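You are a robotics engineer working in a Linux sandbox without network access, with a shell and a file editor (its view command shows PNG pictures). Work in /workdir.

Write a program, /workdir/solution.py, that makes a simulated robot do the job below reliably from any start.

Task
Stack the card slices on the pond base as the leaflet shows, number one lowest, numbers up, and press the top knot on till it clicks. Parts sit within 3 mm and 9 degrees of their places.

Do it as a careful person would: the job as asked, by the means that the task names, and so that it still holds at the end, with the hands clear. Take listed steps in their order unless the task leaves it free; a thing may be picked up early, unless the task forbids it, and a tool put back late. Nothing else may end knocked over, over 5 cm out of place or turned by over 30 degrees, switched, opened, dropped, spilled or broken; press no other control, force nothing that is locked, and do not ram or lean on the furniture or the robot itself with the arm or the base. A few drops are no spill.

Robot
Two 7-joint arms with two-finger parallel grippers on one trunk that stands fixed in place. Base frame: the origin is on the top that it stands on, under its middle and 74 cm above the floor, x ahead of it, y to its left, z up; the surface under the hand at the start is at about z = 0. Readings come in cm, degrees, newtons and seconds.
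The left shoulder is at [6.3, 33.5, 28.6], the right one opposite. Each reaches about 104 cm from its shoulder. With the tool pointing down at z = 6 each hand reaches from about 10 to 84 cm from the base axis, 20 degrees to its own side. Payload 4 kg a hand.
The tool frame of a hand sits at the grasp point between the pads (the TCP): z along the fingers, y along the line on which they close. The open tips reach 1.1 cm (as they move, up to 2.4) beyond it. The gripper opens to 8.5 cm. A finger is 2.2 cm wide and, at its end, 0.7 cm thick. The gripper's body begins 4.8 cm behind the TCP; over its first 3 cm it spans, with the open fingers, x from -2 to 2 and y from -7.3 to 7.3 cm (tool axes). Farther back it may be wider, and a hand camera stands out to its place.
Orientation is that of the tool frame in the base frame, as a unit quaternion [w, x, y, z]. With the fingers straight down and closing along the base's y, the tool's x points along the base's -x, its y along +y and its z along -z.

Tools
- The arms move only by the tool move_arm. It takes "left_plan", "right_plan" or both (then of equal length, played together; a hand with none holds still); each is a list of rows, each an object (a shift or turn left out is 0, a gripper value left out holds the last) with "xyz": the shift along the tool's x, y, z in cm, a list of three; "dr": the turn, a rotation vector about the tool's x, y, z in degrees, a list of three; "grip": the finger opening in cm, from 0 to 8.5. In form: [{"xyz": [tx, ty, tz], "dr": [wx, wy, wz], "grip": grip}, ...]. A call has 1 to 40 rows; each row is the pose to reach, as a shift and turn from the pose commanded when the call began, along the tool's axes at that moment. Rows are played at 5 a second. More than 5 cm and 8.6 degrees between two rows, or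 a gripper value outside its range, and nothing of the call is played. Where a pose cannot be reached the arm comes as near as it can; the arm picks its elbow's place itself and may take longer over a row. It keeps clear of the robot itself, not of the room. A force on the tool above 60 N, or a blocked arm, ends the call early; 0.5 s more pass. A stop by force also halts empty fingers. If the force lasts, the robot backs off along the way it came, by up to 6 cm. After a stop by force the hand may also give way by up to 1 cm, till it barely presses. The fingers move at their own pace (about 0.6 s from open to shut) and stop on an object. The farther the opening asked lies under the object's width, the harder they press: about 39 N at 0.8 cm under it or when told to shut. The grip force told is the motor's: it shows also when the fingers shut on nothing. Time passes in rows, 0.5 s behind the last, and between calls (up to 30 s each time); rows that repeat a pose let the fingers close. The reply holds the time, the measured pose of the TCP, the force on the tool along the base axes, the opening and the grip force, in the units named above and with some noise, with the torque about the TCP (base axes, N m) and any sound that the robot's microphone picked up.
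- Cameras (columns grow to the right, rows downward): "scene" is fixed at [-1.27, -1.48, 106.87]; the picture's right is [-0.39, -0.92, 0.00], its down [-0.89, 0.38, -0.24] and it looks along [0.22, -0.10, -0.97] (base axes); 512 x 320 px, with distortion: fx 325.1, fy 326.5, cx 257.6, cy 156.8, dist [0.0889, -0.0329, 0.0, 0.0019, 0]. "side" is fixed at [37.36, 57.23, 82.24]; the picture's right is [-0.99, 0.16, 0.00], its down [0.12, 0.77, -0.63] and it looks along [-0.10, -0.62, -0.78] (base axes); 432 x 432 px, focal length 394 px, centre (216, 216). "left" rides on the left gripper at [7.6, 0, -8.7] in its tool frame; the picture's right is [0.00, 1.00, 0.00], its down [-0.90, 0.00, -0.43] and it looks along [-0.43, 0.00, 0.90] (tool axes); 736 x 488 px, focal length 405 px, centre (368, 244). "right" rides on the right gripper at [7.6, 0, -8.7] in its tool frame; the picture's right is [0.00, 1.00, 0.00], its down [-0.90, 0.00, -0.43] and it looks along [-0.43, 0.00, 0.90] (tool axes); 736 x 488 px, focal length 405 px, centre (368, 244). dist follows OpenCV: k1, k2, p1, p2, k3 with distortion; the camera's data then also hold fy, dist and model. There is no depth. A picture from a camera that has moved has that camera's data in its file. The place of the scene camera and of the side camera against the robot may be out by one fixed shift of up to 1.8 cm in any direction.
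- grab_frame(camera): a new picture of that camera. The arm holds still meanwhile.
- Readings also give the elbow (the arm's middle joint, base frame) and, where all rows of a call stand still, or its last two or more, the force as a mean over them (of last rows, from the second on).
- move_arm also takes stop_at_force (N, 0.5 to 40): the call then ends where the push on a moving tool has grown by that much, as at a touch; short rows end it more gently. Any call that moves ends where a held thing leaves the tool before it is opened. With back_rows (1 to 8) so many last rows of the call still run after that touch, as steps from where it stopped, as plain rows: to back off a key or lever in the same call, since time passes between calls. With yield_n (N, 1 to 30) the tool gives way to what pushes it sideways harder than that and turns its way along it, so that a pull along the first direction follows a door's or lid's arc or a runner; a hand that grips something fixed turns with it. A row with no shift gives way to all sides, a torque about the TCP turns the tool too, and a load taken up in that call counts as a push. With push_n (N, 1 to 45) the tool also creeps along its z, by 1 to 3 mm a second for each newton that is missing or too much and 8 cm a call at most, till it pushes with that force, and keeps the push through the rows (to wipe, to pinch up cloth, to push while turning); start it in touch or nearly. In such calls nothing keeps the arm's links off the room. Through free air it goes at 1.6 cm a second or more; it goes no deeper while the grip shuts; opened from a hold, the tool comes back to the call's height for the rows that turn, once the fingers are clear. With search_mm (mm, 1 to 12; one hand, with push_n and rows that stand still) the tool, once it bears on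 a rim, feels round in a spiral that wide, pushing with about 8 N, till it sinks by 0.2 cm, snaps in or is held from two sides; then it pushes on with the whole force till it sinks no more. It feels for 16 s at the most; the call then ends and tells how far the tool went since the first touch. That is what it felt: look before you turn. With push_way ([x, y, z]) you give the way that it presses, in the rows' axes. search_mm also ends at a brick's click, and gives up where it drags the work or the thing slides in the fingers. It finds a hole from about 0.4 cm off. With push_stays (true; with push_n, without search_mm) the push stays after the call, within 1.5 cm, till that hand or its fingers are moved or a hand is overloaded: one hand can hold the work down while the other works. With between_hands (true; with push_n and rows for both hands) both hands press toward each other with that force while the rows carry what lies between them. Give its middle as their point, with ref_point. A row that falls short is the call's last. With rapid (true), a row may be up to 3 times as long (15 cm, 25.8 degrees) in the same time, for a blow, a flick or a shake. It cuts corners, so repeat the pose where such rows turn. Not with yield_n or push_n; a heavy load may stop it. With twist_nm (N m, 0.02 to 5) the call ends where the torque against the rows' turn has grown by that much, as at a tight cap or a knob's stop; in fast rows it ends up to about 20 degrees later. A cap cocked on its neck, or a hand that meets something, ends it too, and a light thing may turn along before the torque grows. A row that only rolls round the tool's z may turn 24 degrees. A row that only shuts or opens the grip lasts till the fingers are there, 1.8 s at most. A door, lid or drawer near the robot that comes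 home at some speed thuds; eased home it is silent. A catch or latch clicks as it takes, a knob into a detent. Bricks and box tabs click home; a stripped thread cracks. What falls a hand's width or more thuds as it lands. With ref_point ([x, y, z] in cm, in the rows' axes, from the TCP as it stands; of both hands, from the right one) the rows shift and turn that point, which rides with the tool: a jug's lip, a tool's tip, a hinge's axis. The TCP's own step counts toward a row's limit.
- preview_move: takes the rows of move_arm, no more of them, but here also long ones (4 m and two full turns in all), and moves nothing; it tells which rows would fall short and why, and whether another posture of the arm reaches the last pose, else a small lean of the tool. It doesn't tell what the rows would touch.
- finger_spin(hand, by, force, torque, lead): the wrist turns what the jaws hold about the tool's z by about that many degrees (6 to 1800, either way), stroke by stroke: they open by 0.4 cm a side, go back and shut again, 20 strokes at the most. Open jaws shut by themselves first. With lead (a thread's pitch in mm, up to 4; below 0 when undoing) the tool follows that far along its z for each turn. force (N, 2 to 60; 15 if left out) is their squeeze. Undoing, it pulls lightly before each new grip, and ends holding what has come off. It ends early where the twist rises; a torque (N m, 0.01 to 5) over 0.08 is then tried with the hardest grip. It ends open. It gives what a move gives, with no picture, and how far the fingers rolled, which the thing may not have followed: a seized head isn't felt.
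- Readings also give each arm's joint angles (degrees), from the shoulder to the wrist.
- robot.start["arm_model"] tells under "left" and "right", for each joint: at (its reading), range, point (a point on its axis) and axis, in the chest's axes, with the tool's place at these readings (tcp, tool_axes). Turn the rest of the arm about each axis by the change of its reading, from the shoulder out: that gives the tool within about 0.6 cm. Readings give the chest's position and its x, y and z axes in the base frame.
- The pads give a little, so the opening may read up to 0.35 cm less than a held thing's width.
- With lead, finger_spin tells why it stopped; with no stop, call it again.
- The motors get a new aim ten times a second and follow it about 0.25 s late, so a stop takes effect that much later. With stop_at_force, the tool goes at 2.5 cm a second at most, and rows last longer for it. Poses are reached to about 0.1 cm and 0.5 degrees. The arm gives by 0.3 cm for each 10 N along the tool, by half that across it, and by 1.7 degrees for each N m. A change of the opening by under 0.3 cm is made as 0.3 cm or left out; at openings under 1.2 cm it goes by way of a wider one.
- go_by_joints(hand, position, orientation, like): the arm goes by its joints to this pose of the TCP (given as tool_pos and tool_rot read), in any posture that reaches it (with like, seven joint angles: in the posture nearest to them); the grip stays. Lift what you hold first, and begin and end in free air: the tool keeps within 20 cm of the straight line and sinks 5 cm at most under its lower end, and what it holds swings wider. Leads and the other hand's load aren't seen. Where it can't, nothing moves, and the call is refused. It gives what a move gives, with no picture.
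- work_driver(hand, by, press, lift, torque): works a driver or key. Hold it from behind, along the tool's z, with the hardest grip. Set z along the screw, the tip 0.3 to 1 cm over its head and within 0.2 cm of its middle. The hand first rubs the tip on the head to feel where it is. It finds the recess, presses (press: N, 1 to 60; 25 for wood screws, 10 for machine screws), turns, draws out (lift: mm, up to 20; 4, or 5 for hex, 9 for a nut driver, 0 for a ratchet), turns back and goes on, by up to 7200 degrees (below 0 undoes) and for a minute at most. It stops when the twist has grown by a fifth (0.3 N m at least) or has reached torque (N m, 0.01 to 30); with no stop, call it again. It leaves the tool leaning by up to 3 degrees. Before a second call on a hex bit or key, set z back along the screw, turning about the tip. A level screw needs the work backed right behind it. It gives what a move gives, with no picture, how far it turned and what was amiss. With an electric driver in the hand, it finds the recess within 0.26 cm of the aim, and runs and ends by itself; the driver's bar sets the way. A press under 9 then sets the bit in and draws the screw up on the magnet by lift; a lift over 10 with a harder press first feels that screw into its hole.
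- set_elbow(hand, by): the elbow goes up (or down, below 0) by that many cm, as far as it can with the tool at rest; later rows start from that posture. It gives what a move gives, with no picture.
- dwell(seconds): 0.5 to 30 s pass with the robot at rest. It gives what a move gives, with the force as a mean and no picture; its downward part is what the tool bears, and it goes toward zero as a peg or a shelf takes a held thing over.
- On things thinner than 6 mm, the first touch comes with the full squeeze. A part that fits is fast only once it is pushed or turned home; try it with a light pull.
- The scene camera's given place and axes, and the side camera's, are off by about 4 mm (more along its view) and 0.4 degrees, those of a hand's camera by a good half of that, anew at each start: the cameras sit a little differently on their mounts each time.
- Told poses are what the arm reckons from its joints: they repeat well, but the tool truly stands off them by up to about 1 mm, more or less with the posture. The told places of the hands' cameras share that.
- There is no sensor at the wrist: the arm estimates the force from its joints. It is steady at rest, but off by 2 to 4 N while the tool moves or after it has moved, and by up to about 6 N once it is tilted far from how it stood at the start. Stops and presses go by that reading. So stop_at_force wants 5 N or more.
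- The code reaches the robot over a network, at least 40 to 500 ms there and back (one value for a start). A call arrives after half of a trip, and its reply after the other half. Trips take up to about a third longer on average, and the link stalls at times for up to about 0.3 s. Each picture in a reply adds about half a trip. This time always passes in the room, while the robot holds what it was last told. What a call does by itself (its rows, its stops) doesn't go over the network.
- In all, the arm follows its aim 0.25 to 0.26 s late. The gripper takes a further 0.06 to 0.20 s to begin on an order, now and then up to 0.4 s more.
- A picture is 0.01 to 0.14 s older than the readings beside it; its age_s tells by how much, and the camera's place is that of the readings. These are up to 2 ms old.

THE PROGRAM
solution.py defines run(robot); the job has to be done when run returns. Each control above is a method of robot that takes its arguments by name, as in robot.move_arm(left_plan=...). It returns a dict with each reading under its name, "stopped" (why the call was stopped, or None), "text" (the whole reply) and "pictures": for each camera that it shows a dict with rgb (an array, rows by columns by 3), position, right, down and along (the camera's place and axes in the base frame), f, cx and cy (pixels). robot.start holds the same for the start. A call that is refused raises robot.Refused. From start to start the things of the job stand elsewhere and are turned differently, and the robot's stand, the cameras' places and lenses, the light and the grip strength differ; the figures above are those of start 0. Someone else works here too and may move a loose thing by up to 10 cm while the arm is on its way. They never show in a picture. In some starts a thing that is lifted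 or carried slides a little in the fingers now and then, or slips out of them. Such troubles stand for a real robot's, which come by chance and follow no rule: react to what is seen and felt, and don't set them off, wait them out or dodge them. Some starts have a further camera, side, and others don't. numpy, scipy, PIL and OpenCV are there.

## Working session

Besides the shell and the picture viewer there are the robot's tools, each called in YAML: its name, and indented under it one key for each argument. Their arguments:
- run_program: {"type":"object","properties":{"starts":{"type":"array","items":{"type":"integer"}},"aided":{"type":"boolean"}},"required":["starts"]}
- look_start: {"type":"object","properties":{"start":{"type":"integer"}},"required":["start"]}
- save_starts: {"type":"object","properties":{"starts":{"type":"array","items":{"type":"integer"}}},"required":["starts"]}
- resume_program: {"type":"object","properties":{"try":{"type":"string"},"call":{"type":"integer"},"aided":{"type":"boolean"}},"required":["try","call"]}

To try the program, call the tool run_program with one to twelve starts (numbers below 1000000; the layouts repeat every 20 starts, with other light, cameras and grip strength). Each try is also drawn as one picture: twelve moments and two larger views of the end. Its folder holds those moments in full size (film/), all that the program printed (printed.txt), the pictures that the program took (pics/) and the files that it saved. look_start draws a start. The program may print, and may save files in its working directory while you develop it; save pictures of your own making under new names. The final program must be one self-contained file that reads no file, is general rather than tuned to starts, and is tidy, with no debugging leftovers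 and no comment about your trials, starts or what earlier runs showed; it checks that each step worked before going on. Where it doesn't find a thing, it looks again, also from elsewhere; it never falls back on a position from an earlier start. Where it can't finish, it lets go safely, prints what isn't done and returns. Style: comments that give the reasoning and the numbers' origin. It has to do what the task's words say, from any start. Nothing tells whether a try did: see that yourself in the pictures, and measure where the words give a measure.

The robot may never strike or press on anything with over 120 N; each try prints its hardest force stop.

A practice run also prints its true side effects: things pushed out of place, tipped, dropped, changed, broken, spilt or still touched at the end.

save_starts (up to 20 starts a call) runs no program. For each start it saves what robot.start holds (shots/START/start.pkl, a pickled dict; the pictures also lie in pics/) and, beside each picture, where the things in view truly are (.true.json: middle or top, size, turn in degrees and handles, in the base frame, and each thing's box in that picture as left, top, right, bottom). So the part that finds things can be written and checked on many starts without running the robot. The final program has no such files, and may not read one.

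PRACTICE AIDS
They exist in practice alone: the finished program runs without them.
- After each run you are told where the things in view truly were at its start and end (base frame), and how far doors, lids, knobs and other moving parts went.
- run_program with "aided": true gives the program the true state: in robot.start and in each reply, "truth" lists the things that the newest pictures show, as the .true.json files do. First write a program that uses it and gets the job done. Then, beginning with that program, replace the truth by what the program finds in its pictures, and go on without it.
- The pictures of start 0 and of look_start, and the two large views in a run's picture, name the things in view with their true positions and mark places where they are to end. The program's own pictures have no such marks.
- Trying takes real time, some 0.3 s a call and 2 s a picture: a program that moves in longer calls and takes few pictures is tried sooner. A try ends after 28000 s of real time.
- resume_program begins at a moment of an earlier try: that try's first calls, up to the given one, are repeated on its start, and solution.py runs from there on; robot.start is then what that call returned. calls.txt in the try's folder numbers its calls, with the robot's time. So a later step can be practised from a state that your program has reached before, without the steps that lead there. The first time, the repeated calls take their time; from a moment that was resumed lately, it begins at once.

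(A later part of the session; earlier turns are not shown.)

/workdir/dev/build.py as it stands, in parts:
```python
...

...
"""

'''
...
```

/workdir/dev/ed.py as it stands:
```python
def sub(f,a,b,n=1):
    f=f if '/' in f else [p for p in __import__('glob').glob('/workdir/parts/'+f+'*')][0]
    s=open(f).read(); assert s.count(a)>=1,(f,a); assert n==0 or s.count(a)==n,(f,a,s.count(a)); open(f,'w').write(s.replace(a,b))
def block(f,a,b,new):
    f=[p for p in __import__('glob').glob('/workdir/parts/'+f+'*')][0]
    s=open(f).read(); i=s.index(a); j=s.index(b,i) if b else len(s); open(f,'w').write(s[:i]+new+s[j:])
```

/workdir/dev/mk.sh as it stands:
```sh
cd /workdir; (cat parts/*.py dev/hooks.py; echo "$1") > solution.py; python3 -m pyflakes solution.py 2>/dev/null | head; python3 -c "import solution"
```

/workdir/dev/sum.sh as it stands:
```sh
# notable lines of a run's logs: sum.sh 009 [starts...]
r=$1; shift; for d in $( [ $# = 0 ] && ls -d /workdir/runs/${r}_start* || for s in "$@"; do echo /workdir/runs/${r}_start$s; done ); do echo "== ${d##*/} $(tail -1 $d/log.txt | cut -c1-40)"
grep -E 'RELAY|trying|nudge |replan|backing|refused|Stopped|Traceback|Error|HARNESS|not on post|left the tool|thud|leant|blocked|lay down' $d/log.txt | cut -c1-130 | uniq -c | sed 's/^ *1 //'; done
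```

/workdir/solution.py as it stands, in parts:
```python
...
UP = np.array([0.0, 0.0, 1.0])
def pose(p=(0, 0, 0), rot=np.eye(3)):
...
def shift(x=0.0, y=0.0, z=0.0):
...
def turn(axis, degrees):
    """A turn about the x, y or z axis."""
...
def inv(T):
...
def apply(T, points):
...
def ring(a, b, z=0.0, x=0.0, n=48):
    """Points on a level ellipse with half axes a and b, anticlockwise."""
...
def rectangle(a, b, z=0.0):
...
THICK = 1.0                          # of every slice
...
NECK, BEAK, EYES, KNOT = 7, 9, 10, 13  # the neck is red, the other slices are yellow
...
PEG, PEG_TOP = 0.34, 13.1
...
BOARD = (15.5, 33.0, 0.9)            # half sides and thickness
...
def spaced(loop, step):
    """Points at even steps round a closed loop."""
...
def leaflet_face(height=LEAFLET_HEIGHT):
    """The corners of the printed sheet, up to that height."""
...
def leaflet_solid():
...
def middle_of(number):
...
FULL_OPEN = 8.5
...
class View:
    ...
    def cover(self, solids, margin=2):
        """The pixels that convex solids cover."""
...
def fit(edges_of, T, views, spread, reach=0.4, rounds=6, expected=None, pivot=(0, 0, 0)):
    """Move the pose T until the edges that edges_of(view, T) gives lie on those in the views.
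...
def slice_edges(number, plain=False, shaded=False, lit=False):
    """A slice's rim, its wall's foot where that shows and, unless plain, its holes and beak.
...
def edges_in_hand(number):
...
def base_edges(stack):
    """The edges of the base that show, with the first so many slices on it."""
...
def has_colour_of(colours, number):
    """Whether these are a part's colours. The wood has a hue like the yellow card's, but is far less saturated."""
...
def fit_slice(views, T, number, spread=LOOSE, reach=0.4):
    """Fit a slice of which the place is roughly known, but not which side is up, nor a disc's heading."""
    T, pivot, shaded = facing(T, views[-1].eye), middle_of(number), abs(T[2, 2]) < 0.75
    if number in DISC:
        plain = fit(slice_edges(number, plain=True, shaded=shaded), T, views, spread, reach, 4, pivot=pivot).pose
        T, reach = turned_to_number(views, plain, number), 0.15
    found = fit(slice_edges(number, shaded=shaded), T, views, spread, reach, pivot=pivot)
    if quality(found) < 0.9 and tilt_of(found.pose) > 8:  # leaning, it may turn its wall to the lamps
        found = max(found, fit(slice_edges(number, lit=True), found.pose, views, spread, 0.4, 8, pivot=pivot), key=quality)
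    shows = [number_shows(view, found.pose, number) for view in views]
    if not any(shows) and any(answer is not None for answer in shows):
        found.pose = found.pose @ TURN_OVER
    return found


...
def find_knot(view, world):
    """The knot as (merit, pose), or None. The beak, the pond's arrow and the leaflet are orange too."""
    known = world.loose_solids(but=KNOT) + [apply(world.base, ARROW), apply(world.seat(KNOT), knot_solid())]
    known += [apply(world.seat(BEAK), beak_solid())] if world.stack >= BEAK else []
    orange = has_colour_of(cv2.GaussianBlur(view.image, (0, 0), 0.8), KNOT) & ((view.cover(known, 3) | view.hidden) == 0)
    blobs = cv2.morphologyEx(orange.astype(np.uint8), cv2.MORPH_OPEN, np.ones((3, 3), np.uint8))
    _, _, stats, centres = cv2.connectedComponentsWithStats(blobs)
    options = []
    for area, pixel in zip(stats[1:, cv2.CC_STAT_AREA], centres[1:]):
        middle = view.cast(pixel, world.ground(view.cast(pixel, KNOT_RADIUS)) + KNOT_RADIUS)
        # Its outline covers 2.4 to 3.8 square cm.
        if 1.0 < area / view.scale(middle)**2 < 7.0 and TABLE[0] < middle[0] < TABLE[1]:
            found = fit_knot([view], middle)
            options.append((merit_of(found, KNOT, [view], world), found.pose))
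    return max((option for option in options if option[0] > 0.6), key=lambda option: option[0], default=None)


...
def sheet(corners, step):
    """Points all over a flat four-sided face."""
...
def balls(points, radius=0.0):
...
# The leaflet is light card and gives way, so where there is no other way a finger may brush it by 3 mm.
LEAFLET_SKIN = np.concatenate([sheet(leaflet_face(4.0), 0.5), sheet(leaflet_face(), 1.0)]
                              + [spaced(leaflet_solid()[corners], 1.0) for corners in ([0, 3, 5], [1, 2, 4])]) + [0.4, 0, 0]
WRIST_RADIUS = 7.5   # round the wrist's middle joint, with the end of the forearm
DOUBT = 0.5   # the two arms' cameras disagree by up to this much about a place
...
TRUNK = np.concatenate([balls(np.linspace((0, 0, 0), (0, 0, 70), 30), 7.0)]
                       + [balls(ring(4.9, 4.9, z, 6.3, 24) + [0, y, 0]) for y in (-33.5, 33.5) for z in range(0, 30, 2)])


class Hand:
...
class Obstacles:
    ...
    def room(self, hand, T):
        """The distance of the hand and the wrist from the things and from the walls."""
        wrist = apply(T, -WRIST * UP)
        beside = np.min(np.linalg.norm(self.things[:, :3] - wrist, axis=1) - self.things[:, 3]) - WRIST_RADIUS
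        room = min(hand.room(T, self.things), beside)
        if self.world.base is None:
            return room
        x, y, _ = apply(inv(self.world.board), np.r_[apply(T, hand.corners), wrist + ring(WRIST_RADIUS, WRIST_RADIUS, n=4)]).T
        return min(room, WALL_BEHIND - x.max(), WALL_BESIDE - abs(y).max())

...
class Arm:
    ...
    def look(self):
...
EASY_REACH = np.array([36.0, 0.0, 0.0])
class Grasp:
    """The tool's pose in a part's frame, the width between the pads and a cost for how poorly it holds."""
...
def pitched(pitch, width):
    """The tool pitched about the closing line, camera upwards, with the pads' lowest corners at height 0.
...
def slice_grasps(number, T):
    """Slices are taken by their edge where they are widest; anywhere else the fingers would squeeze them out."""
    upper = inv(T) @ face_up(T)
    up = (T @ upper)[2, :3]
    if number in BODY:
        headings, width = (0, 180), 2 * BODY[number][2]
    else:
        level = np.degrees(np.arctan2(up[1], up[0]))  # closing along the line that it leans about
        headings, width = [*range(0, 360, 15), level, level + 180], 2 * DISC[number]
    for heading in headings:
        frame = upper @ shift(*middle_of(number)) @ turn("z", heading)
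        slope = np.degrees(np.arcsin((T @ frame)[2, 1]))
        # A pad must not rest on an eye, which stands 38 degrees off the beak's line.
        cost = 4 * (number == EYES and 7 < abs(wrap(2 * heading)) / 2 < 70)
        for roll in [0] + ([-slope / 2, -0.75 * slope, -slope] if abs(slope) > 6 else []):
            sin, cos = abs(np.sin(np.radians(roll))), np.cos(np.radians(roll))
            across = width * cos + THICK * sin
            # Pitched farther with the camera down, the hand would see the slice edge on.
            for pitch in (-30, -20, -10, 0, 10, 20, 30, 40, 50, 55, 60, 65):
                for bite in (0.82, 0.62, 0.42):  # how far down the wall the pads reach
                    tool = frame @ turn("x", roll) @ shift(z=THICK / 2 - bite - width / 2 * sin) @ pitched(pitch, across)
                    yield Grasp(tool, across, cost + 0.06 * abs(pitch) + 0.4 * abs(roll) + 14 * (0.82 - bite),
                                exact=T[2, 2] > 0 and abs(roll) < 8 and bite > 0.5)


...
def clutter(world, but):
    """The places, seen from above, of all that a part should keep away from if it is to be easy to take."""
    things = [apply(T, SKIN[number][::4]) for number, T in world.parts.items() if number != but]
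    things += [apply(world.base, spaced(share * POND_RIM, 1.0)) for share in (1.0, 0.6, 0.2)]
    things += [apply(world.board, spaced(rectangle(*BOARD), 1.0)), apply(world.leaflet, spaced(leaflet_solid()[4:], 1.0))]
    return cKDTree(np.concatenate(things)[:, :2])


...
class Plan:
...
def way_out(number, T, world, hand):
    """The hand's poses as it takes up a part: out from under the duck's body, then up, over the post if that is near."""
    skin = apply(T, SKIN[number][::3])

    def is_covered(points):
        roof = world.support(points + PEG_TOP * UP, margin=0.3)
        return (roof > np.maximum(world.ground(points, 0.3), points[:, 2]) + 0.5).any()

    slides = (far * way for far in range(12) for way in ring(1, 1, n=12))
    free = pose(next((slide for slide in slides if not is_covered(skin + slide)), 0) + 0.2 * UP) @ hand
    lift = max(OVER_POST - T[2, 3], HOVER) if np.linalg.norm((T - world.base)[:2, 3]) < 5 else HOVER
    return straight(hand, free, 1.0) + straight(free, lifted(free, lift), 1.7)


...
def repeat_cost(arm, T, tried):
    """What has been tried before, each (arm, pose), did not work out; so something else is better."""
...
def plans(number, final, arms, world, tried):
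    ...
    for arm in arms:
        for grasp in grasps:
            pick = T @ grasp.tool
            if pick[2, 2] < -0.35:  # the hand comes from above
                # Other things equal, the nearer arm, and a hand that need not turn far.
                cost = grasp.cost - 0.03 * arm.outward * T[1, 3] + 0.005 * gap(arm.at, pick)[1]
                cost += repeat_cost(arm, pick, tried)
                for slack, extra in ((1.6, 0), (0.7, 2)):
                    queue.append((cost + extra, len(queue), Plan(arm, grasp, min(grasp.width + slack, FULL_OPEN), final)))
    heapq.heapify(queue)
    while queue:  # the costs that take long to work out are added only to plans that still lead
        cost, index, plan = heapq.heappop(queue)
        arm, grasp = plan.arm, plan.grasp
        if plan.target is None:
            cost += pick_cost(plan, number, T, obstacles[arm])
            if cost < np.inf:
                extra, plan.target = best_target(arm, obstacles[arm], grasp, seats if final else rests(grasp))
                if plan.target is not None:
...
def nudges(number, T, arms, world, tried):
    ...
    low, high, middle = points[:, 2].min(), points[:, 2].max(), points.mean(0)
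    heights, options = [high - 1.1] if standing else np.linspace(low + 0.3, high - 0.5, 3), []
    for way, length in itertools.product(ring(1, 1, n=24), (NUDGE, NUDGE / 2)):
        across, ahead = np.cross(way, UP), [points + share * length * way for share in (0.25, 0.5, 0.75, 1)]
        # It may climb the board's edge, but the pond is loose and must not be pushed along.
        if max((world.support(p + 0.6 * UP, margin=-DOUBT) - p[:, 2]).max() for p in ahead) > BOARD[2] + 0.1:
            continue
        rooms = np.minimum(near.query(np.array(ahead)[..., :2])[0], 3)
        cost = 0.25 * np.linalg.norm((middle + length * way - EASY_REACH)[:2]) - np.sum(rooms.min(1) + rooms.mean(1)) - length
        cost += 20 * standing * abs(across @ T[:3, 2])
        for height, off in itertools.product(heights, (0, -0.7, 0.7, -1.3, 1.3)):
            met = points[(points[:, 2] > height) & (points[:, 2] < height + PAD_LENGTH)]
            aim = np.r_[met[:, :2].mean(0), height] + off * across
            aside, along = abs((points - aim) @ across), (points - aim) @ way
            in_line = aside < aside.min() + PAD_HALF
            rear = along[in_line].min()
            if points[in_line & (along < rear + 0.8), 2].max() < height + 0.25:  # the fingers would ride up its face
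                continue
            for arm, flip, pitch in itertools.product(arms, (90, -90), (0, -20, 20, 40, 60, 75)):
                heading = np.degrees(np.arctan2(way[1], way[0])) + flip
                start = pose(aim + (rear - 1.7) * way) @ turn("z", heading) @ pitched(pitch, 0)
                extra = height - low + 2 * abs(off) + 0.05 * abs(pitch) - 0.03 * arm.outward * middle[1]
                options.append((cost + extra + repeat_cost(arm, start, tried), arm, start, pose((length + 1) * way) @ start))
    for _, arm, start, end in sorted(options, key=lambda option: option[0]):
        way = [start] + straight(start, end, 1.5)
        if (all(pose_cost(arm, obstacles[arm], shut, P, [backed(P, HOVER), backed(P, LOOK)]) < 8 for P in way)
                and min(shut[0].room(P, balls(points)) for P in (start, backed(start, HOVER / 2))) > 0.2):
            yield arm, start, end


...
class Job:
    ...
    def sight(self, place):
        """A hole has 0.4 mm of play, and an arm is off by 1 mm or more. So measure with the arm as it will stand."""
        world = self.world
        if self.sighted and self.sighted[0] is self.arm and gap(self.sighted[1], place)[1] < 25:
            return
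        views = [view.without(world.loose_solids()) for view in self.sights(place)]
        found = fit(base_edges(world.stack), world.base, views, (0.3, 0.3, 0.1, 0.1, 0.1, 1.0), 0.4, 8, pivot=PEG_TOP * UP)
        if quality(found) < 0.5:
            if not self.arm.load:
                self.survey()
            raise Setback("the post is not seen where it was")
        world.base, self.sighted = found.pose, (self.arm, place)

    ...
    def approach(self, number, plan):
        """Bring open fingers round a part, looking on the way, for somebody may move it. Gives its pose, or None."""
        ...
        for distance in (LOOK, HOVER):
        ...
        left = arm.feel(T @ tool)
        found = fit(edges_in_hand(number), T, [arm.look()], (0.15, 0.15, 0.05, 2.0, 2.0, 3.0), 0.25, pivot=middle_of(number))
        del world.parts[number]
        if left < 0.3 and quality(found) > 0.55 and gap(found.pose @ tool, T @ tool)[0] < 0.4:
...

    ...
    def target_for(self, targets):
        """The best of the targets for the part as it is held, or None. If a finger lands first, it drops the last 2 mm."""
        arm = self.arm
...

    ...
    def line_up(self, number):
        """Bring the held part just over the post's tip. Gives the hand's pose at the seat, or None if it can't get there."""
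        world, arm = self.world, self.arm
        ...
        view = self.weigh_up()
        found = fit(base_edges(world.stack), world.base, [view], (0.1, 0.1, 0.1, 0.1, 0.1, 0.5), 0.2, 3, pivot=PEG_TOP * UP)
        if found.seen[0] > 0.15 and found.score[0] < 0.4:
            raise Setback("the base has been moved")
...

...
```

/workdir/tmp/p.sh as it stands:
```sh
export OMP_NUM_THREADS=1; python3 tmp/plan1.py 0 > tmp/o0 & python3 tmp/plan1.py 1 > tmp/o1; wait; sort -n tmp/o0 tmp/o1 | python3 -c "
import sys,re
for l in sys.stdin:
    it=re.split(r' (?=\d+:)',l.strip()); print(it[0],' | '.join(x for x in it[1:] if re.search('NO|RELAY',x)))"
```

```bash
cd /workdir; cat > tmp/e.py <<'EOF'
exec(open('/workdir/dev/ed.py').read())
sub('40','''        found = max(found, fit(slice_edges(number, lit=True), found.pose, views, spread, 0.4, 8, pivot=pivot), key=quality)
''','''        outline = fit(slice_edges(number, lit=True), found.pose, views, spread, 0.4, 8, pivot=pivot)
        found = max(found, outline, key=quality)
''')
sub('40','''    orange = has_colour_of(cv2.GaussianBlur(view.image, (0, 0), 0.8), KNOT) & ((view.cover(known, 3) | view.hidden) == 0)
''','''    unknown = (view.cover(known, 3) | view.hidden) == 0
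    orange = has_colour_of(cv2.GaussianBlur(view.image, (0, 0), 0.8), KNOT) & unknown
''')
sub('50','''LEAFLET_SKIN = np.concatenate([sheet(leaflet_face(4.0), 0.5), sheet(leaflet_face(), 1.0)]
                              + [spaced(leaflet_solid()[corners], 1.0) for corners in ([0, 3, 5], [1, 2, 4])]) + [0.4, 0, 0]
''','''LEAFLET_SKIN = np.concatenate([sheet(leaflet_face(4.0), 0.5), sheet(leaflet_face(), 1.0)]
                              + [spaced(leaflet_solid()[side], 1.0) for side in ([0, 3, 5], [1, 2, 4])]) + [0.4, 0, 0]
''')
sub('50','''                       + [balls(ring(4.9, 4.9, z, 6.3, 24) + [0, y, 0]) for y in (-33.5, 33.5) for z in range(0, 30, 2)])
''','''                       + [balls(ring(4.9, 4.9, z, 6.3, 24) + [0, y, 0])
                          for y in (-33.5, 33.5) for z in range(0, 30, 2)])
''')
sub('50','''        x, y, _ = apply(inv(self.world.board), np.r_[apply(T, hand.corners), wrist + ring(WRIST_RADIUS, WRIST_RADIUS, n=4)]).T
''','''        outermost = np.r_[apply(T, hand.corners), wrist + ring(WRIST_RADIUS, WRIST_RADIUS, n=4)]
        x, y, _ = apply(inv(self.world.board), outermost).T
''')
sub('70','''                    tool = frame @ turn("x", roll) @ shift(z=THICK / 2 - bite - width / 2 * sin) @ pitched(pitch, across)
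                    yield Grasp(tool, across, cost + 0.06 * abs(pitch) + 0.4 * abs(roll) + 14 * (0.82 - bite),
''','''                    tips = frame @ turn("x", roll) @ shift(z=THICK / 2 - bite - width / 2 * sin)
                    yield Grasp(tips @ pitched(pitch, across), across,
                                cost + 0.06 * abs(pitch) + 0.4 * abs(roll) + 14 * (0.82 - bite),
''')
sub('70','''    things += [apply(world.board, spaced(rectangle(*BOARD), 1.0)), apply(world.leaflet, spaced(leaflet_solid()[4:], 1.0))]
''','''    things += [apply(world.board, spaced(rectangle(*BOARD), 1.0)),
               apply(world.leaflet, spaced(leaflet_solid()[4:], 1.0))]
''')
sub('70','''    """The hand's poses as it takes up a part: out from under the duck's body, then up, over the post if that is near."""''',
'''    """The hand's poses as it takes up a part: out from under the duck's body, then up; near the post, over it."""''')
sub('70','''                    queue.append((cost + extra, len(queue), Plan(arm, grasp, min(grasp.width + slack, FULL_OPEN), final)))
''','''                    plan = Plan(arm, grasp, min(grasp.width + slack, FULL_OPEN), final)
                    queue.append((cost + extra, len(queue), plan))
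''')
sub('70','''        cost = 0.25 * np.linalg.norm((middle + length * way - EASY_REACH)[:2]) - np.sum(rooms.min(1) + rooms.mean(1)) - length
        cost += 20 * standing * abs(across @ T[:3, 2])
''','''        cost = 0.25 * np.linalg.norm((middle + length * way - EASY_REACH)[:2]) - length
        cost += 20 * standing * abs(across @ T[:3, 2]) - np.sum(rooms.min(1) + rooms.mean(1))
''')
sub('70','''                options.append((cost + extra + repeat_cost(arm, start, tried), arm, start, pose((length + 1) * way) @ start))
''','''                end = pose((length + 1) * way) @ start
                options.append((cost + extra + repeat_cost(arm, start, tried), arm, start, end))
''')
sub('80','''        found = fit(base_edges(world.stack), world.base, views, (0.3, 0.3, 0.1, 0.1, 0.1, 1.0), 0.4, 8, pivot=PEG_TOP * UP)
''','''        spread = (0.3, 0.3, 0.1, 0.1, 0.1, 1.0)
        found = fit(base_edges(world.stack), world.base, views, spread, 0.4, 8, pivot=PEG_TOP * UP)
''')
sub('80','''        found = fit(edges_in_hand(number), T, [arm.look()], (0.15, 0.15, 0.05, 2.0, 2.0, 3.0), 0.25, pivot=middle_of(number))
''','''        spread = (0.15, 0.15, 0.05, 2.0, 2.0, 3.0)
        found = fit(edges_in_hand(number), T, [arm.look()], spread, 0.25, pivot=middle_of(number))
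''')
sub('80','''        """The best of the targets for the part as it is held, or None. If a finger lands first, it drops the last 2 mm."""''',
'''        """The best of the targets for the part as it is held, or None. If a finger lands first, it may drop 2 mm."""''')
sub('80','''        """Bring the held part just over the post's tip. Gives the hand's pose at the seat, or None if it can't get there."""''',
'''        """Bring the held part just over the post's tip. Gives the hand's pose at the seat; None if out of reach."""''')
sub('80','''        found = fit(base_edges(world.stack), world.base, [view], (0.1, 0.1, 0.1, 0.1, 0.1, 0.5), 0.2, 3, pivot=PEG_TOP * UP)
''','''        spread = (0.1, 0.1, 0.1, 0.1, 0.1, 0.5)
        found = fit(base_edges(world.stack), world.base, [view], spread, 0.2, 3, pivot=PEG_TOP * UP)
''')
EOF
python3 tmp/e.py; python3 dev/build.py; python3 dev/lint.py; awk 'length>120' solution.py; bash tmp/p.sh 2>&1 | tail -22 | cut -c1-200; bash dev/mk.sh
```

```text
unused local likely_places score
0 3:RELAYL1/10/10
1 
2 
3 
4 13:RELAYL4/0/5 6s
5 
6 
7 13:RELAYL7/15/20 10s
8 
9 
10 2:RELAYR12/11/0
11 
12 
13 
14 
15 6:RELAYR14/9/5n
16 13:RELAYR8/15/10 11s
17 13:RELAYL9/30/20 14s
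18 13:RELAYR3/12/10 5s
19 
```

run_program:
  starts: [52,55,70,73,75,60,61,62,63,64,66,67]
  aided: false

```text
start 52: the program ran to its end; ended at 529 s after 382 calls; force stops 0; side effects: none; picture: runs/019_start52/film.png
truly, at the start (base frame, cm): body slice middle [27.4, 30.0, 1.4], turned -90.0 degrees; body slice middle [46.9, -2.5, 1.4], turned -90.0 degrees; body slice middle [27.4, -2.5, 1.4], turned -90.0 degrees; body slice middle [52.4, 27.5, 1.4], turned -83.0 degrees; body slice middle [37.4, -2.5, 1.4], turned -90.0 degrees; body slice middle [37.4, 30.0, 1.4], turned -90.0 degrees; neck slice middle [39.9, -14.6, 1.4], turned -3.0 degrees; head slice middle [27.4, 42.0, 1.4], turned -90.0 degrees; beak slice middle [44.6, 41.2, 1.4], turned -114.0 degrees; eye slice middle [30.0, -15.3, 1.4], turned 86.0 degrees; head slice middle [51.7, 51.7, 0.5], turned -11.0 degrees; head slice middle [50.0, -24.7, 0.5], turned -54.0 degrees; top knot middle [54.6, -0.9, 0.9], turned -71.0 degrees; pond base middle [32.9, 14.0, 8.6], turned -90.0 degrees; duck model board middle [37.4, 14.0, 0.5], turned -90.0 degrees; duck model leaflet middle [66.9, 14.0, 13.3], turned -90.0 degrees
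truly, at the end (base frame, cm): body slice middle [32.9, 14.6, 3.6], turned -90.0 degrees; body slice middle [32.9, 14.5, 4.6], turned -90.0 degrees; body slice middle [33.0, 14.2, 5.6], turned -90.0 degrees; body slice middle [33.0, 13.7, 6.6], turned -90.0 degrees; body slice middle [33.0, 13.2, 7.6], turned -90.0 degrees; body slice middle [33.0, 12.8, 8.6], turned -90.0 degrees; neck slice middle [33.0, 16.8, 9.6], turned -90.0 degrees; head slice middle [33.0, 16.9, 10.6], turned -90.0 degrees; beak slice middle [33.0, 17.7, 11.5], turned -91.0 degrees; eye slice middle [33.0, 16.9, 12.5], turned -90.0 degrees; head slice middle [32.9, 16.8, 13.5], turned -91.0 degrees; head slice middle [33.0, 16.8, 14.5], turned -90.0 degrees; top knot middle [32.9, 16.8, 16.4], turned 111.0 degrees

start 55: the program ran to its end; ended at 591 s after 422 calls; force stops 0; side effects: none; picture: runs/019_start55/film.png
truly, at the start (base frame, cm): body slice middle [22.4, 25.0, 1.4], turned -90.0 degrees; body slice middle [41.9, -7.5, 1.4], turned -90.0 degrees; body slice middle [22.4, -7.5, 1.4], turned -90.0 degrees; body slice middle [44.7, 18.1, 1.4], turned -64.0 degrees; body slice middle [32.4, -7.5, 1.4], turned -90.0 degrees; body slice middle [48.5, -5.1, 1.2], turned 83.0 degrees; neck slice middle [41.1, -27.8, 0.5], turned 8.0 degrees; head slice middle [22.4, 37.0, 1.4], turned -90.0 degrees; beak slice middle [44.5, 48.6, 0.5], turned -51.0 degrees; eye slice middle [17.4, -22.8, 1.4], turned -131.0 degrees; head slice middle [40.5, 32.4, 1.4], turned -33.0 degrees; head slice middle [45.5, -19.6, 1.4], turned -1.0 degrees; top knot middle [45.6, 7.1, 1.8], turned -121.0 degrees; duck model leaflet middle [61.9, 9.0, 13.3], turned -90.0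 degrees; duck model board middle [32.4, 9.0, 0.5], turned -90.0 degrees; pond base middle [27.9, 9.0, 8.6], turned -90.0 degrees
truly, at the end (base frame, cm): body slice middle [28.0, 9.5, 3.6], turned -90.0 degrees; body slice middle [28.0, 9.5, 4.6], turned -90.0 degrees; body slice middle [28.0, 9.3, 5.6], turned -90.0 degrees; body slice middle [27.9, 8.7, 6.6], turned -90.0 degrees; body slice middle [27.9, 8.3, 7.6], turned -90.0 degrees; body slice middle [27.9, 7.8, 8.6], turned -90.0 degrees; neck slice middle [28.0, 11.8, 9.6], turned -90.0 degrees; head slice middle [28.0, 11.8, 10.6], turned -91.0 degrees; beak slice middle [27.9, 12.7, 11.5], turned -91.0 degrees; eye slice middle [28.0, 11.8, 12.5], turned -90.0 degrees; head slice middle [28.0, 11.8, 13.5], turned -90.0 degrees; head slice middle [28.0, 11.8, 14.5], turned -90.0 degrees; top knot middle [27.9, 11.8, 16.4], turned 102.0 degrees

start 70: the program ran to its end; ended at 552 s after 363 calls; force stops 0; side effects: none; picture: runs/019_start70/film.png
truly, at the start (base frame, cm): body slice middle [22.4, 15.0, 1.4], turned -90.0 degrees; body slice middle [48.2, -17.6, 1.3], turned 89.0 degrees; body slice middle [22.4, -17.5, 1.4], turned -90.0 degrees; body slice middle [43.4, 14.9, 1.4], turned 78.0 degrees; body slice middle [32.4, -17.5, 1.4], turned -90.0 degrees; body slice middle [32.4, 15.0, 1.4], turned -90.0 degrees; neck slice middle [39.4, -40.2, 0.5], turned 140.0 degrees; head slice middle [22.4, 27.0, 1.4], turned -90.0 degrees; beak slice middle [45.0, 32.2, 1.4], turned 166.0 degrees; eye slice middle [25.2, -29.1, 1.4], turned -69.0 degrees; head slice middle [33.3, 37.6, 0.5], turned -68.0 degrees; head slice middle [48.3, -39.0, 0.5], turned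 -82.0 degrees; top knot middle [47.6, -0.3, 1.8], turned 92.0 degrees; duck model leaflet middle [61.9, -1.0, 13.3], turned -90.0 degrees; duck model board middle [32.4, -1.0, 0.5], turned -90.0 degrees; pond base middle [27.9, -1.0, 8.6], turned -90.0 degrees
truly, at the end (base frame, cm): body slice middle [28.0, -0.4, 3.6], turned -90.0 degrees; body slice middle [28.0, -0.6, 4.6], turned -90.0 degrees; body slice middle [28.0, -0.8, 5.6], turned -90.0 degrees; body slice middle [28.0, -1.3, 6.6], turned -90.0 degrees; body slice middle [28.0, -1.7, 7.6], turned -89.0 degrees; body slice middle [28.0, -2.2, 8.6], turned -89.0 degrees; neck slice middle [28.0, 1.8, 9.6], turned -90.0 degrees; head slice middle [28.0, 1.8, 10.6], turned -90.0 degrees; beak slice middle [27.9, 2.7, 11.5], turned -90.0 degrees; eye slice middle [28.0, 1.8, 12.5], turned -89.0 degrees; head slice middle [28.0, 1.8, 13.5], turned -90.0 degrees; head slice middle [28.0, 1.9, 14.5], turned -90.0 degrees; top knot middle [27.9, 1.8, 16.4], turned 50.0 degrees

start 73: the program ran to its end; ended at 543 s after 366 calls; force stops 0; side effects: none; picture: runs/019_start73/film.png
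truly, at the start (base frame, cm): body slice middle [17.4, 25.0, 1.4], turned -90.0 degrees; body slice middle [36.9, -7.5, 1.4], turned -90.0 degrees; body slice middle [17.4, -7.5, 1.4], turned -90.0 degrees; body slice middle [36.9, 25.0, 1.4], turned -90.0 degrees; body slice middle [27.4, -7.5, 1.4], turned -90.0 degrees; body slice middle [27.4, 25.0, 1.4], turned -90.0 degrees; neck slice middle [40.2, -24.4, 1.3], turned 77.0 degrees; head slice middle [17.4, 37.0, 1.4], turned -90.0 degrees; beak slice middle [40.3, 44.9, 0.9], turned -130.0 degrees; eye slice middle [18.5, -19.3, 1.4], turned -116.0 degrees; head slice middle [44.2, 36.2, 1.1], turned 73.0 degrees; head slice middle [25.0, -29.7, 0.5], turned 43.0 degrees; top knot middle [47.3, 24.5, 0.9], turned 98.0 degrees; duck model leaflet middle [55.3, -0.8, 13.3], turned -88.0 degrees; pond base middle [22.9, 9.0, 8.6], turned -90.0 degrees; duck model board middle [27.4, 9.0, 0.5], turned -90.0 degrees
truly, at the end (base frame, cm): body slice middle [22.9, 9.6, 3.6], turned -90.0 degrees; body slice middle [23.0, 9.5, 4.6], turned -90.0 degrees; body slice middle [22.9, 9.2, 5.6], turned -90.0 degrees; body slice middle [22.9, 8.8, 6.6], turned -90.0 degrees; body slice middle [22.9, 8.3, 7.6], turned -90.0 degrees; body slice middle [23.0, 7.8, 8.6], turned -90.0 degrees; neck slice middle [22.9, 11.9, 9.6], turned -89.0 degrees; head slice middle [22.9, 11.8, 10.6], turned -90.0 degrees; beak slice middle [22.9, 12.7, 11.5], turned -90.0 degrees; eye slice middle [22.9, 11.8, 12.5], turned -90.0 degrees; head slice middle [22.9, 11.9, 13.5], turned -90.0 degrees; head slice middle [22.9, 11.9, 14.5], turned -90.0 degrees; top knot middle [22.9, 11.8, 16.4], turned -127.0 degrees

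start 75: the program ran to its end; ended at 489 s after 340 calls; force stops 0; side effects: none; picture: runs/019_start75/film.png
truly, at the start (base frame, cm): body slice middle [22.4, 25.0, 1.4], turned -90.0 degrees; body slice middle [41.9, -7.5, 1.4], turned -90.0 degrees; body slice middle [22.4, -7.5, 1.4], turned -90.0 degrees; body slice middle [44.7, 18.1, 1.4], turned -64.0 degrees; body slice middle [32.4, -7.5, 1.4], turned -90.0 degrees; body slice middle [48.5, -5.1, 1.2], turned 83.0 degrees; neck slice middle [41.1, -27.8, 0.5], turned 8.0 degrees; head slice middle [22.4, 37.0, 1.4], turned -90.0 degrees; beak slice middle [44.5, 48.6, 0.5], turned -51.0 degrees; eye slice middle [17.4, -22.8, 1.4], turned -131.0 degrees; head slice middle [40.5, 32.4, 1.4], turned -33.0 degrees; head slice middle [45.5, -19.6, 1.4], turned -1.0 degrees; top knot middle [45.6, 7.1, 1.8], turned -121.0 degrees; duck model leaflet middle [61.9, 9.0, 13.3], turned -90.0 degrees; pond base middle [27.9, 9.0, 8.6], turned -90.0 degrees; duck model board middle [32.4, 9.0, 0.5], turned -90.0 degrees
truly, at the end (base frame, cm): body slice middle [27.9, 9.6, 3.6], turned -90.0 degrees; body slice middle [27.9, 9.5, 4.6], turned -90.0 degrees; body slice middle [27.9, 9.2, 5.6], turned -90.0 degrees; body slice middle [28.0, 8.7, 6.6], turned -90.0 degrees; body slice middle [28.0, 8.2, 7.6], turned -89.0 degrees; body slice middle [28.0, 7.8, 8.6], turned -89.0 degrees; neck slice middle [27.9, 11.8, 9.6], turned -90.0 degrees; head slice middle [28.0, 11.8, 10.6], turned -90.0 degrees; beak slice middle [27.9, 12.7, 11.5], turned -90.0 degrees; eye slice middle [27.9, 11.8, 12.5], turned -91.0 degrees; head slice middle [27.9, 11.8, 13.5], turned -90.0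 degrees; head slice middle [27.9, 11.8, 14.5], turned -91.0 degrees; top knot middle [27.9, 11.8, 16.4], turned 100.0 degrees

start 60: the program ran to its end; ended at 558 s after 372 calls; force stops 0; side effects: none; picture: runs/019_start60/film.png
truly, at the start (base frame, cm): body slice middle [17.4, 10.0, 1.4], turned -90.0 degrees; body slice middle [36.9, -22.5, 1.4], turned -90.0 degrees; body slice middle [17.4, -22.5, 1.4], turned -90.0 degrees; body slice middle [38.3, 4.5, 1.4], turned -161.0 degrees; body slice middle [27.4, -22.5, 1.4], turned -90.0 degrees; body slice middle [27.4, 10.0, 1.4], turned -90.0 degrees; neck slice middle [25.4, -43.9, 0.5], turned 28.0 degrees; head slice middle [18.1, 32.5, 0.5], turned 57.0 degrees; beak slice middle [38.5, 32.3, 0.5], turned -65.0 degrees; eye slice middle [20.4, -34.5, 1.4], turned 130.0 degrees; head slice middle [36.4, 20.0, 1.4], turned -29.0 degrees; head slice middle [29.8, -33.1, 1.4], turned 100.0 degrees; top knot middle [45.3, 13.2, 0.9], turned 59.0 degrees; duck model leaflet middle [56.9, -6.0, 13.3], turned -90.0 degrees; duck model board middle [27.4, -6.0, 0.5], turned -90.0 degrees; pond base middle [22.9, -6.0, 8.6], turned -90.0 degrees
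truly, at the end (base frame, cm): body slice middle [23.0, -5.4, 3.6], turned -90.0 degrees; body slice middle [23.0, -6.3, 6.6], turned -90.0 degrees; body slice middle [23.0, -6.7, 7.6], turned -90.0 degrees; body slice middle [23.0, -7.2, 8.6], turned -90.0 degrees; neck slice middle [23.0, -3.1, 9.6], turned -90.0 degrees; head slice middle [22.9, -3.1, 10.6], turned -90.0 degrees; beak slice middle [22.9, -2.3, 11.5], turned -88.0 degrees; eye slice middle [22.9, -3.1, 12.5], turned -90.0 degrees; head slice middle [22.9, -3.1, 13.5], turned -90.0 degrees; head slice middle [23.0, -3.1, 14.5], turned -90.0 degrees; top knot middle [22.9, -3.2, 16.4], turned 122.0 degrees

start 61: the program ran to its end; ended at 479 s after 331 calls; force stops 0; side effects: none; picture: runs/019_start61/film.png
truly, at the start (base frame, cm): body slice middle [27.4, 20.0, 1.4], turned -90.0 degrees; body slice middle [46.9, -12.5, 1.4], turned -90.0 degrees; body slice middle [27.4, -12.5, 1.4], turned -90.0 degrees; body slice middle [48.9, 16.1, 1.4], turned 114.0 degrees; body slice middle [37.4, -12.5, 1.4], turned -90.0 degrees; body slice middle [37.4, 20.0, 1.4], turned -90.0 degrees; neck slice middle [52.5, -27.1, 1.4], turned -95.0 degrees; head slice middle [21.4, 42.9, 0.5], turned -56.0 degrees; beak slice middle [54.3, 41.4, 0.5], turned -47.0 degrees; eye slice middle [28.3, -23.1, 1.4], turned -77.0 degrees; head slice middle [51.3, 32.9, 1.4], turned -33.0 degrees; head slice middle [34.9, -28.2, 1.4], turned -136.0 degrees; top knot middle [52.3, 1.7, 1.8], turned 18.0 degrees; pond base middle [32.9, 4.0, 8.6], turned -90.0 degrees; duck model board middle [37.4, 4.0, 0.5], turned -90.0 degrees; duck model leaflet middle [66.7, 2.0, 13.3],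 turned -90.0 degrees
truly, at the end (base frame, cm): body slice middle [32.9, 4.6, 3.6], turned -90.0 degrees; body slice middle [32.9, 4.5, 4.6], turned -90.0 degrees; body slice middle [32.9, 4.2, 5.6], turned -90.0 degrees; body slice middle [32.9, 3.8, 6.6], turned -90.0 degrees; body slice middle [32.9, 3.3, 7.6], turned -90.0 degrees; body slice middle [32.9, 2.8, 8.6], turned -90.0 degrees; neck slice middle [32.9, 6.9, 9.6], turned -90.0 degrees; head slice middle [32.9, 6.8, 10.6], turned -91.0 degrees; beak slice middle [32.9, 7.6, 11.5], turned -90.0 degrees; eye slice middle [32.9, 6.9, 12.5], turned -89.0 degrees; head slice middle [32.9, 6.8, 13.5], turned -90.0 degrees; head slice middle [32.9, 6.9, 14.5], turned -89.0 degrees; top knot middle [32.9, 6.8, 16.4], turned 69.0 degrees

start 62: the program ran to its end; ended at 459 s after 327 calls; force stops 0; side effects: none; picture: runs/019_start62/film.png
truly, at the start (base frame, cm): body slice middle [22.4, 20.0, 1.4], turned -90.0 degrees; body slice middle [41.9, -12.5, 1.4], turned -90.0 degrees; body slice middle [22.4, -12.5, 1.4], turned -90.0 degrees; body slice middle [42.5, 13.0, 1.4], turned -149.0 degrees; body slice middle [32.4, -12.5, 1.4], turned -90.0 degrees; body slice middle [32.4, 20.0, 1.4], turned -90.0 degrees; neck slice middle [38.8, -35.0, 0.5], turned -41.0 degrees; head slice middle [22.4, 32.0, 1.4], turned -90.0 degrees; beak slice middle [47.0, 28.1, 1.4], turned -145.0 degrees; eye slice middle [11.9, -23.2, 0.5], turned -81.0 degrees; head slice middle [41.5, 38.5, 1.0], turned -29.0 degrees; head slice middle [42.4, -24.5, 1.4], turned -110.0 degrees; top knot middle [47.1, 4.8, 1.8], turned -36.0 degrees; duck model leaflet middle [61.9, 4.0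, 13.3], turned -90.0 degrees; duck model board middle [32.4, 4.0, 0.5], turned -90.0 degrees; pond base middle [27.9, 4.0, 8.6], turned -90.0 degrees
truly, at the end (base frame, cm): body slice middle [27.9, 4.5, 3.6], turned -90.0 degrees; body slice middle [27.9, 4.4, 4.6], turned -90.0 degrees; body slice middle [27.9, 4.2, 5.6], turned -90.0 degrees; body slice middle [28.0, 3.8, 6.6], turned -90.0 degrees; body slice middle [27.9, 3.3, 7.6], turned -90.0 degrees; body slice middle [28.0, 2.8, 8.6], turned -90.0 degrees; neck slice middle [27.9, 6.9, 9.6], turned -90.0 degrees; head slice middle [28.0, 6.8, 10.6], turned -90.0 degrees; beak slice middle [27.9, 7.7, 11.5], turned -90.0 degrees; eye slice middle [27.9, 6.8, 12.5], turned -90.0 degrees; head slice middle [27.9, 6.9, 13.5], turned -90.0 degrees; head slice middle [28.0, 6.9, 14.5], turned -90.0 degrees; top knot middle [27.9, 6.8, 16.4], turned -34.0 degrees

start 63: the program ran to its end; ended at 496 s after 370 calls; force stops 0; side effects: none; picture: runs/019_start63/film.png
truly, at the start (base frame, cm): body slice middle [27.4, 25.0, 1.4], turned -90.0 degrees; body slice middle [46.9, -7.5, 1.4], turned -90.0 degrees; body slice middle [27.4, -7.5, 1.4], turned -90.0 degrees; body slice middle [47.2, 21.0, 1.4], turned 14.0 degrees; body slice middle [37.4, -7.5, 1.4], turned -90.0 degrees; body slice middle [37.4, 25.0, 1.4], turned -90.0 degrees; neck slice middle [42.9, -24.9, 1.1], turned 133.0 degrees; head slice middle [27.4, 37.0, 1.4], turned -90.0 degrees; beak slice middle [39.4, 48.1, 0.5], turned -158.0 degrees; eye slice middle [23.0, -22.8, 1.4], turned -122.0 degrees; head slice middle [53.2, 40.9, 1.3], turned 165.0 degrees; head slice middle [36.9, -24.4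, 1.2], turned 99.0 degrees; top knot middle [52.4, -7.9, 1.8], turned -149.0 degrees; pond base middle [32.9, 9.0, 8.6], turned -90.0 degrees; duck model board middle [37.4, 9.0, 0.5], turned -90.0 degrees; duck model leaflet middle [65.8, 10.2, 13.3], turned -92.0 degrees
truly, at the end (base frame, cm): body slice middle [33.0, 9.6, 3.6], turned -90.0 degrees; body slice middle [33.0, 9.5, 4.6], turned -90.0 degrees; body slice middle [32.9, 9.2, 5.6], turned -90.0 degrees; body slice middle [32.9, 8.7, 6.6], turned -90.0 degrees; body slice middle [32.9, 8.3, 7.6], turned -90.0 degrees; body slice middle [32.9, 7.8, 8.6], turned -90.0 degrees; neck slice middle [32.9, 11.9, 9.6], turned -90.0 degrees; head slice middle [32.9, 11.9, 10.6], turned -90.0 degrees; beak slice middle [32.9, 12.7, 11.5], turned -90.0 degrees; eye slice middle [32.9, 11.9, 12.5], turned -91.0 degrees; head slice middle [32.9, 11.9, 13.5], turned -90.0 degrees; head slice middle [33.0, 11.9, 14.5], turned -90.0 degrees; top knot middle [32.9, 11.8, 16.4], turned 104.0 degrees

start 64: the program ran to its end; ended at 744 s after 460 calls; force stops 0; side effects: none; picture: runs/019_start64/film.png
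truly, at the start (base frame, cm): body slice middle [27.4, 10.0, 1.4], turned -90.0 degrees; body slice middle [46.9, -22.5, 1.4], turned -90.0 degrees; body slice middle [27.4, -22.5, 1.4], turned -90.0 degrees; body slice middle [46.6, 13.5, 1.4], turned 95.0 degrees; body slice middle [37.4, -22.5, 1.4], turned -90.0 degrees; body slice middle [37.4, 10.0, 1.4], turned -90.0 degrees; neck slice middle [45.8, -37.5, 1.4], turned 29.0 degrees; head slice middle [20.4, 33.0, 0.5], turned -79.0 degrees; beak slice middle [51.1, 24.7, 1.4], turned -36.0 degrees; eye slice middle [28.6, -36.0, 1.4], turned 88.0 degrees; head slice middle [43.0, 27.7, 1.2], turned -112.0 degrees; head slice middle [48.1, -43.4, 0.5], turned 60.0 degrees; top knot middle [54.9, 9.8, 0.9], turned 33.0 degrees; duck model leaflet middle [66.9, -6.0, 13.3], turned -90.0 degrees; duck model board middle [37.4, -6.0, 0.5], turned -90.0 degrees; pond base middle [32.9, -6.0, 8.6], turned -90.0 degrees
truly, at the end (base frame, cm): body slice middle [32.9, -4.8, 3.6], turned -93.0 degrees; body slice middle [33.0, -4.9, 4.6], turned -93.0 degrees; body slice middle [33.0, -5.2, 5.6], turned -93.0 degrees; body slice middle [33.0, -5.7, 6.6], turned -93.0 degrees; body slice middle [33.0, -6.2, 7.6], turned -93.0 degrees; body slice middle [32.9, -6.6, 8.6], turned -92.0 degrees; neck slice middle [33.1, -2.6, 9.6], turned -93.0 degrees; head slice middle [33.1, -2.5, 10.6], turned -93.0 degrees; beak slice middle [33.2, -1.7, 11.5], turned -93.0 degrees; eye slice middle [33.1, -2.6, 12.5], turned -93.0 degrees; head slice middle [33.1, -2.6, 13.5], turned -93.0 degrees; head slice middle [33.1, -2.6, 14.5], turned -93.0 degrees; top knot middle [33.1, -2.6, 16.4], turned 12.0 degrees

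start 66: the program ran to its end; ended at 482 s after 373 calls; force stops 0; side effects: none; picture: runs/019_start66/film.png
truly, at the start (base frame, cm): body slice middle [17.4, 25.0, 1.4], turned -90.0 degrees; body slice middle [36.9, -7.5, 1.4], turned -90.0 degrees; body slice middle [17.4, -7.5, 1.4], turned -90.0 degrees; body slice middle [39.9, 18.9, 1.4], turned 51.0 degrees; body slice middle [27.4, -7.5, 1.4], turned -90.0 degrees; body slice middle [27.4, 25.0, 1.4], turned -90.0 degrees; neck slice middle [34.3, -21.8, 1.4], turned -2.0 degrees; head slice middle [17.4, 37.0, 1.4], turned -90.0 degrees; beak slice middle [36.9, 36.5, 1.4], turned -90.0 degrees; eye slice middle [10.7, -19.9, 1.1], turned -110.0 degrees; head slice middle [43.8, 46.3, 0.5], turned 48.0 degrees; head slice middle [39.6, -19.0, 1.4], turned 17.0 degrees; top knot middle [42.5, -6.1, 1.8], turned -40.0 degrees; duck model leaflet middle [56.9, 9.0, 13.3], turned -90.0 degrees; duck model board middle [27.4, 9.0, 0.5], turned -90.0 degrees; pond base middle [22.9, 9.0, 8.6], turned -90.0 degrees
truly, at the end (base frame, cm): body slice middle [22.9, 9.5, 3.6], turned -90.0 degrees; body slice middle [23.0, 9.4, 4.6], turned -90.0 degrees; body slice middle [22.9, 9.2, 5.6], turned -89.0 degrees; body slice middle [22.9, 8.8, 6.6], turned -90.0 degrees; body slice middle [22.9, 8.3, 7.6], turned -90.0 degrees; body slice middle [22.9, 7.8, 8.6], turned -90.0 degrees; neck slice middle [22.9, 11.9, 9.6], turned -90.0 degrees; head slice middle [22.9, 11.8, 10.6], turned -90.0 degrees; beak slice middle [22.9, 12.7, 11.5], turned -90.0 degrees; eye slice middle [22.9, 11.8, 12.5], turned -90.0 degrees; head slice middle [22.9, 11.9, 13.5], turned -90.0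 degrees; head slice middle [22.9, 11.9, 14.5], turned -90.0 degrees; top knot middle [22.9, 11.8, 16.4], turned -18.0 degrees

start 67: the program ran to its end; ended at 572 s after 344 calls; force stops 0; side effects: none; picture: runs/019_start67/film.png
truly, at the start (base frame, cm): body slice middle [22.4, 30.0, 1.4], turned -90.0 degrees; body slice middle [41.9, -2.5, 1.4], turned -90.0 degrees; body slice middle [22.4, -2.5, 1.4], turned -90.0 degrees; body slice middle [41.9, 30.0, 1.4], turned -90.0 degrees; body slice middle [32.4, -2.5, 1.4], turned -90.0 degrees; body slice middle [32.4, 30.0, 1.4], turned -90.0 degrees; neck slice middle [42.3, -23.8, 0.5], turned -138.0 degrees; head slice middle [22.4, 42.0, 1.4], turned -90.0 degrees; beak slice middle [38.2, 43.1, 1.4], turned 103.0 degrees; eye slice middle [16.3, -17.5, 1.2], turned -27.0 degrees; head slice middle [27.9, 50.8, 0.5], turned 103.0 degrees; head slice middle [43.5, -14.5, 1.4], turned 33.0 degrees; top knot middle [49.5, 23.2, 0.9], turned -4.0 degrees; pond base middle [27.9, 14.0, 8.6], turned -90.0 degrees; duck model board middle [32.4, 14.0, 0.5], turned -90.0 degrees; duck model leaflet middle [61.9, 14.0, 13.3], turned -90.0 degrees
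truly, at the end (base frame, cm): body slice middle [27.9, 14.5, 3.6], turned -90.0 degrees; body slice middle [27.9, 14.3, 4.6], turned -90.0 degrees; body slice middle [27.9, 14.2, 5.6], turned -90.0 degrees; body slice middle [27.9, 13.7, 6.6], turned -90.0 degrees; body slice middle [27.9, 13.2, 7.6], turned -90.0 degrees; body slice middle [28.0, 12.8, 8.6], turned -89.0 degrees; neck slice middle [27.9, 16.8, 9.6], turned -90.0 degrees; head slice middle [27.9, 16.8, 10.6], turned -90.0 degrees; beak slice middle [27.9, 17.6, 11.5], turned -88.0 degrees; eye slice middle [27.9, 16.8, 12.5], turned -90.0 degrees; head slice middle [27.9, 16.8, 13.5], turned -90.0 degrees; head slice middle [27.9, 16.8, 14.5], turned -90.0 degrees; top knot middle [27.9, 16.8, 16.4], turned -52.0 degrees; duck model leaflet middle [61.9, 14.0, 13.3], turned -90.0 degrees
```

```bash
cd /workdir; bash dev/sum.sh 019 | grep -v refused | cut -c1-150
```

```text
== 019_start52 END calls 382 t 528.8 cpu 49.580724902
    [268 move_arm] heard: thud | stopped in row 9 (left hand): the held thing left the tool; the commanded p
slice 11: it slipped out of the fingers; trying again
  backing off 0.12669771900996835
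  replan 0.84 moved 0.21 9.2
== 019_start55 END calls 422 t 590.5 cpu 73.931830148
  backing off 0.4422610777475926
slice 5: it caught on the post; trying again
slice 5: it is not made out between the fingers; trying again
  lay down [38.99 23.7   1.01] tilt 0 lean 10
[180 t=246] PLAN 6 right RELAY at [47.49 -9.18  1.21] cost 5.9 lean 14/5
  replan 0.99 moved 0.43 1.5
[184 t=258] PLAN 6 left RELAY at [47.9  -9.03  0.97] cost 14.0 lean 9/0
  lay down [38.74 23.35  2.76] tilt 22 lean 0
    [345 move_arm] heard: thud | stopped in row 7 (left hand): the held thing left the tool; the commanded p
slice 11: it slipped out of the fingers; trying again
== 019_start60 END calls 372 t 557.7 cpu 49.338799355
[62 t=95] PLAN 3 left RELAY at [ 17.4  -19.78   0.91] cost 0.6 lean 10/10
  lay down [ 35.  -10.4   1. ] tilt 0 lean 10
  backing off 0.07480935312611159
[143 t=206] PLAN 5 left RELAY at [ 18.71 -21.61   0.98] cost 0.6 lean 10/10
  lay down [ 33.99 -16.3    1.03] tilt 1 lean 10
== 019_start61 END calls 331 t 479.4 cpu 38.59835287
== 019_start62 END calls 327 t 458.9 cpu 39.704350979
== 019_start63 END calls 370 t 495.9 cpu 51.582155092
slice 1: it caught on the post; trying again
  replan 0.97 moved 0.36 1.5
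[329 t=420] PLAN 13 right RELAY at [52.86 -5.95  1.13] cost 8.7 lean 15/20
  replan 0.89 moved 0.19 10.2
== 019_start64 END calls 460 t 743.5 cpu 67.128578894
    [29 move_arm] stopped in row 4 (right hand): the held thing left the tool; the commanded 
slice 1: it slipped out of the fingers; trying again
    [197 move_arm] heard: thud | stopped in row 10 (right hand): the held thing left the tool; the commanded
slice 7: it slipped out of the fingers; trying again
    [215 move_arm] stopped in row 4 (right hand): the held thing left the tool; the commanded 
slice 7: it slipped out of the fingers; trying again
[364 t=568] PLAN 13 left RELAY at [54.27 10.72  0.88] cost 4.8 lean 15/0
  lay down [37.79 10.23  1.86] tilt 90 lean 0
  [411] not on post
  [420] not on post
Stopped, since the top knot was not found. Not put on: the top knot.
== 019_start66 END calls 373 t 481.5 cpu 51.742338472
    [146 move_arm] stopped in row 4 (left hand): the held thing left the tool; the commanded p
slice 6: it slipped out of the fingers; trying again
    [190 move_arm] heard: thud | stopped in row 11 (right hand): the held thing left the tool; the commanded
slice 7: it slipped out of the fingers; trying again
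slice 12: it caught on the post; trying again
== 019_start67 END calls 344 t 571.8 cpu 43.980904283
[300 t=491] PLAN 13 left RELAY at [49.66 24.1   1.53] cost 7.2 lean 15/20
  lay down [35.91 29.53  2.33] tilt 111 lean 15
== 019_start70 END calls 363 t 552.3 cpu 64.454432828
[38 t=62] PLAN 2 right RELAY at [ 48.03 -19.91   1.2 ] cost 9.0 lean 6/5
  replan 0.98 moved 0.41 3.4
[43 t=84] PLAN 2 left RELAY at [ 48.12 -20.15   0.94] cost 11.3 lean 5/0
  lay down [42.13 -3.88  1.65] tilt 14 lean 0
slice 2: it caught on the post; trying again
== 019_start73 END calls 366 t 542.9 cpu 134.700384791
[156 t=215] PLAN 7 left RELAY at [ 40.46 -24.81   1.68] cost 3.9 lean 30/55
  replan 0.95 moved 3.51 179.9
slice 7: it caught on the post; trying again
  backing off 3.088071977260288
== 019_start75 END calls 340 t 488.7 cpu 60.120392206
[132 t=190] PLAN 6 right RELAY at [47.63 -9.14  1.11] cost 6.4 lean 20/10
  lay down [36.68 -3.04  2.71] tilt 16 lean 10
```

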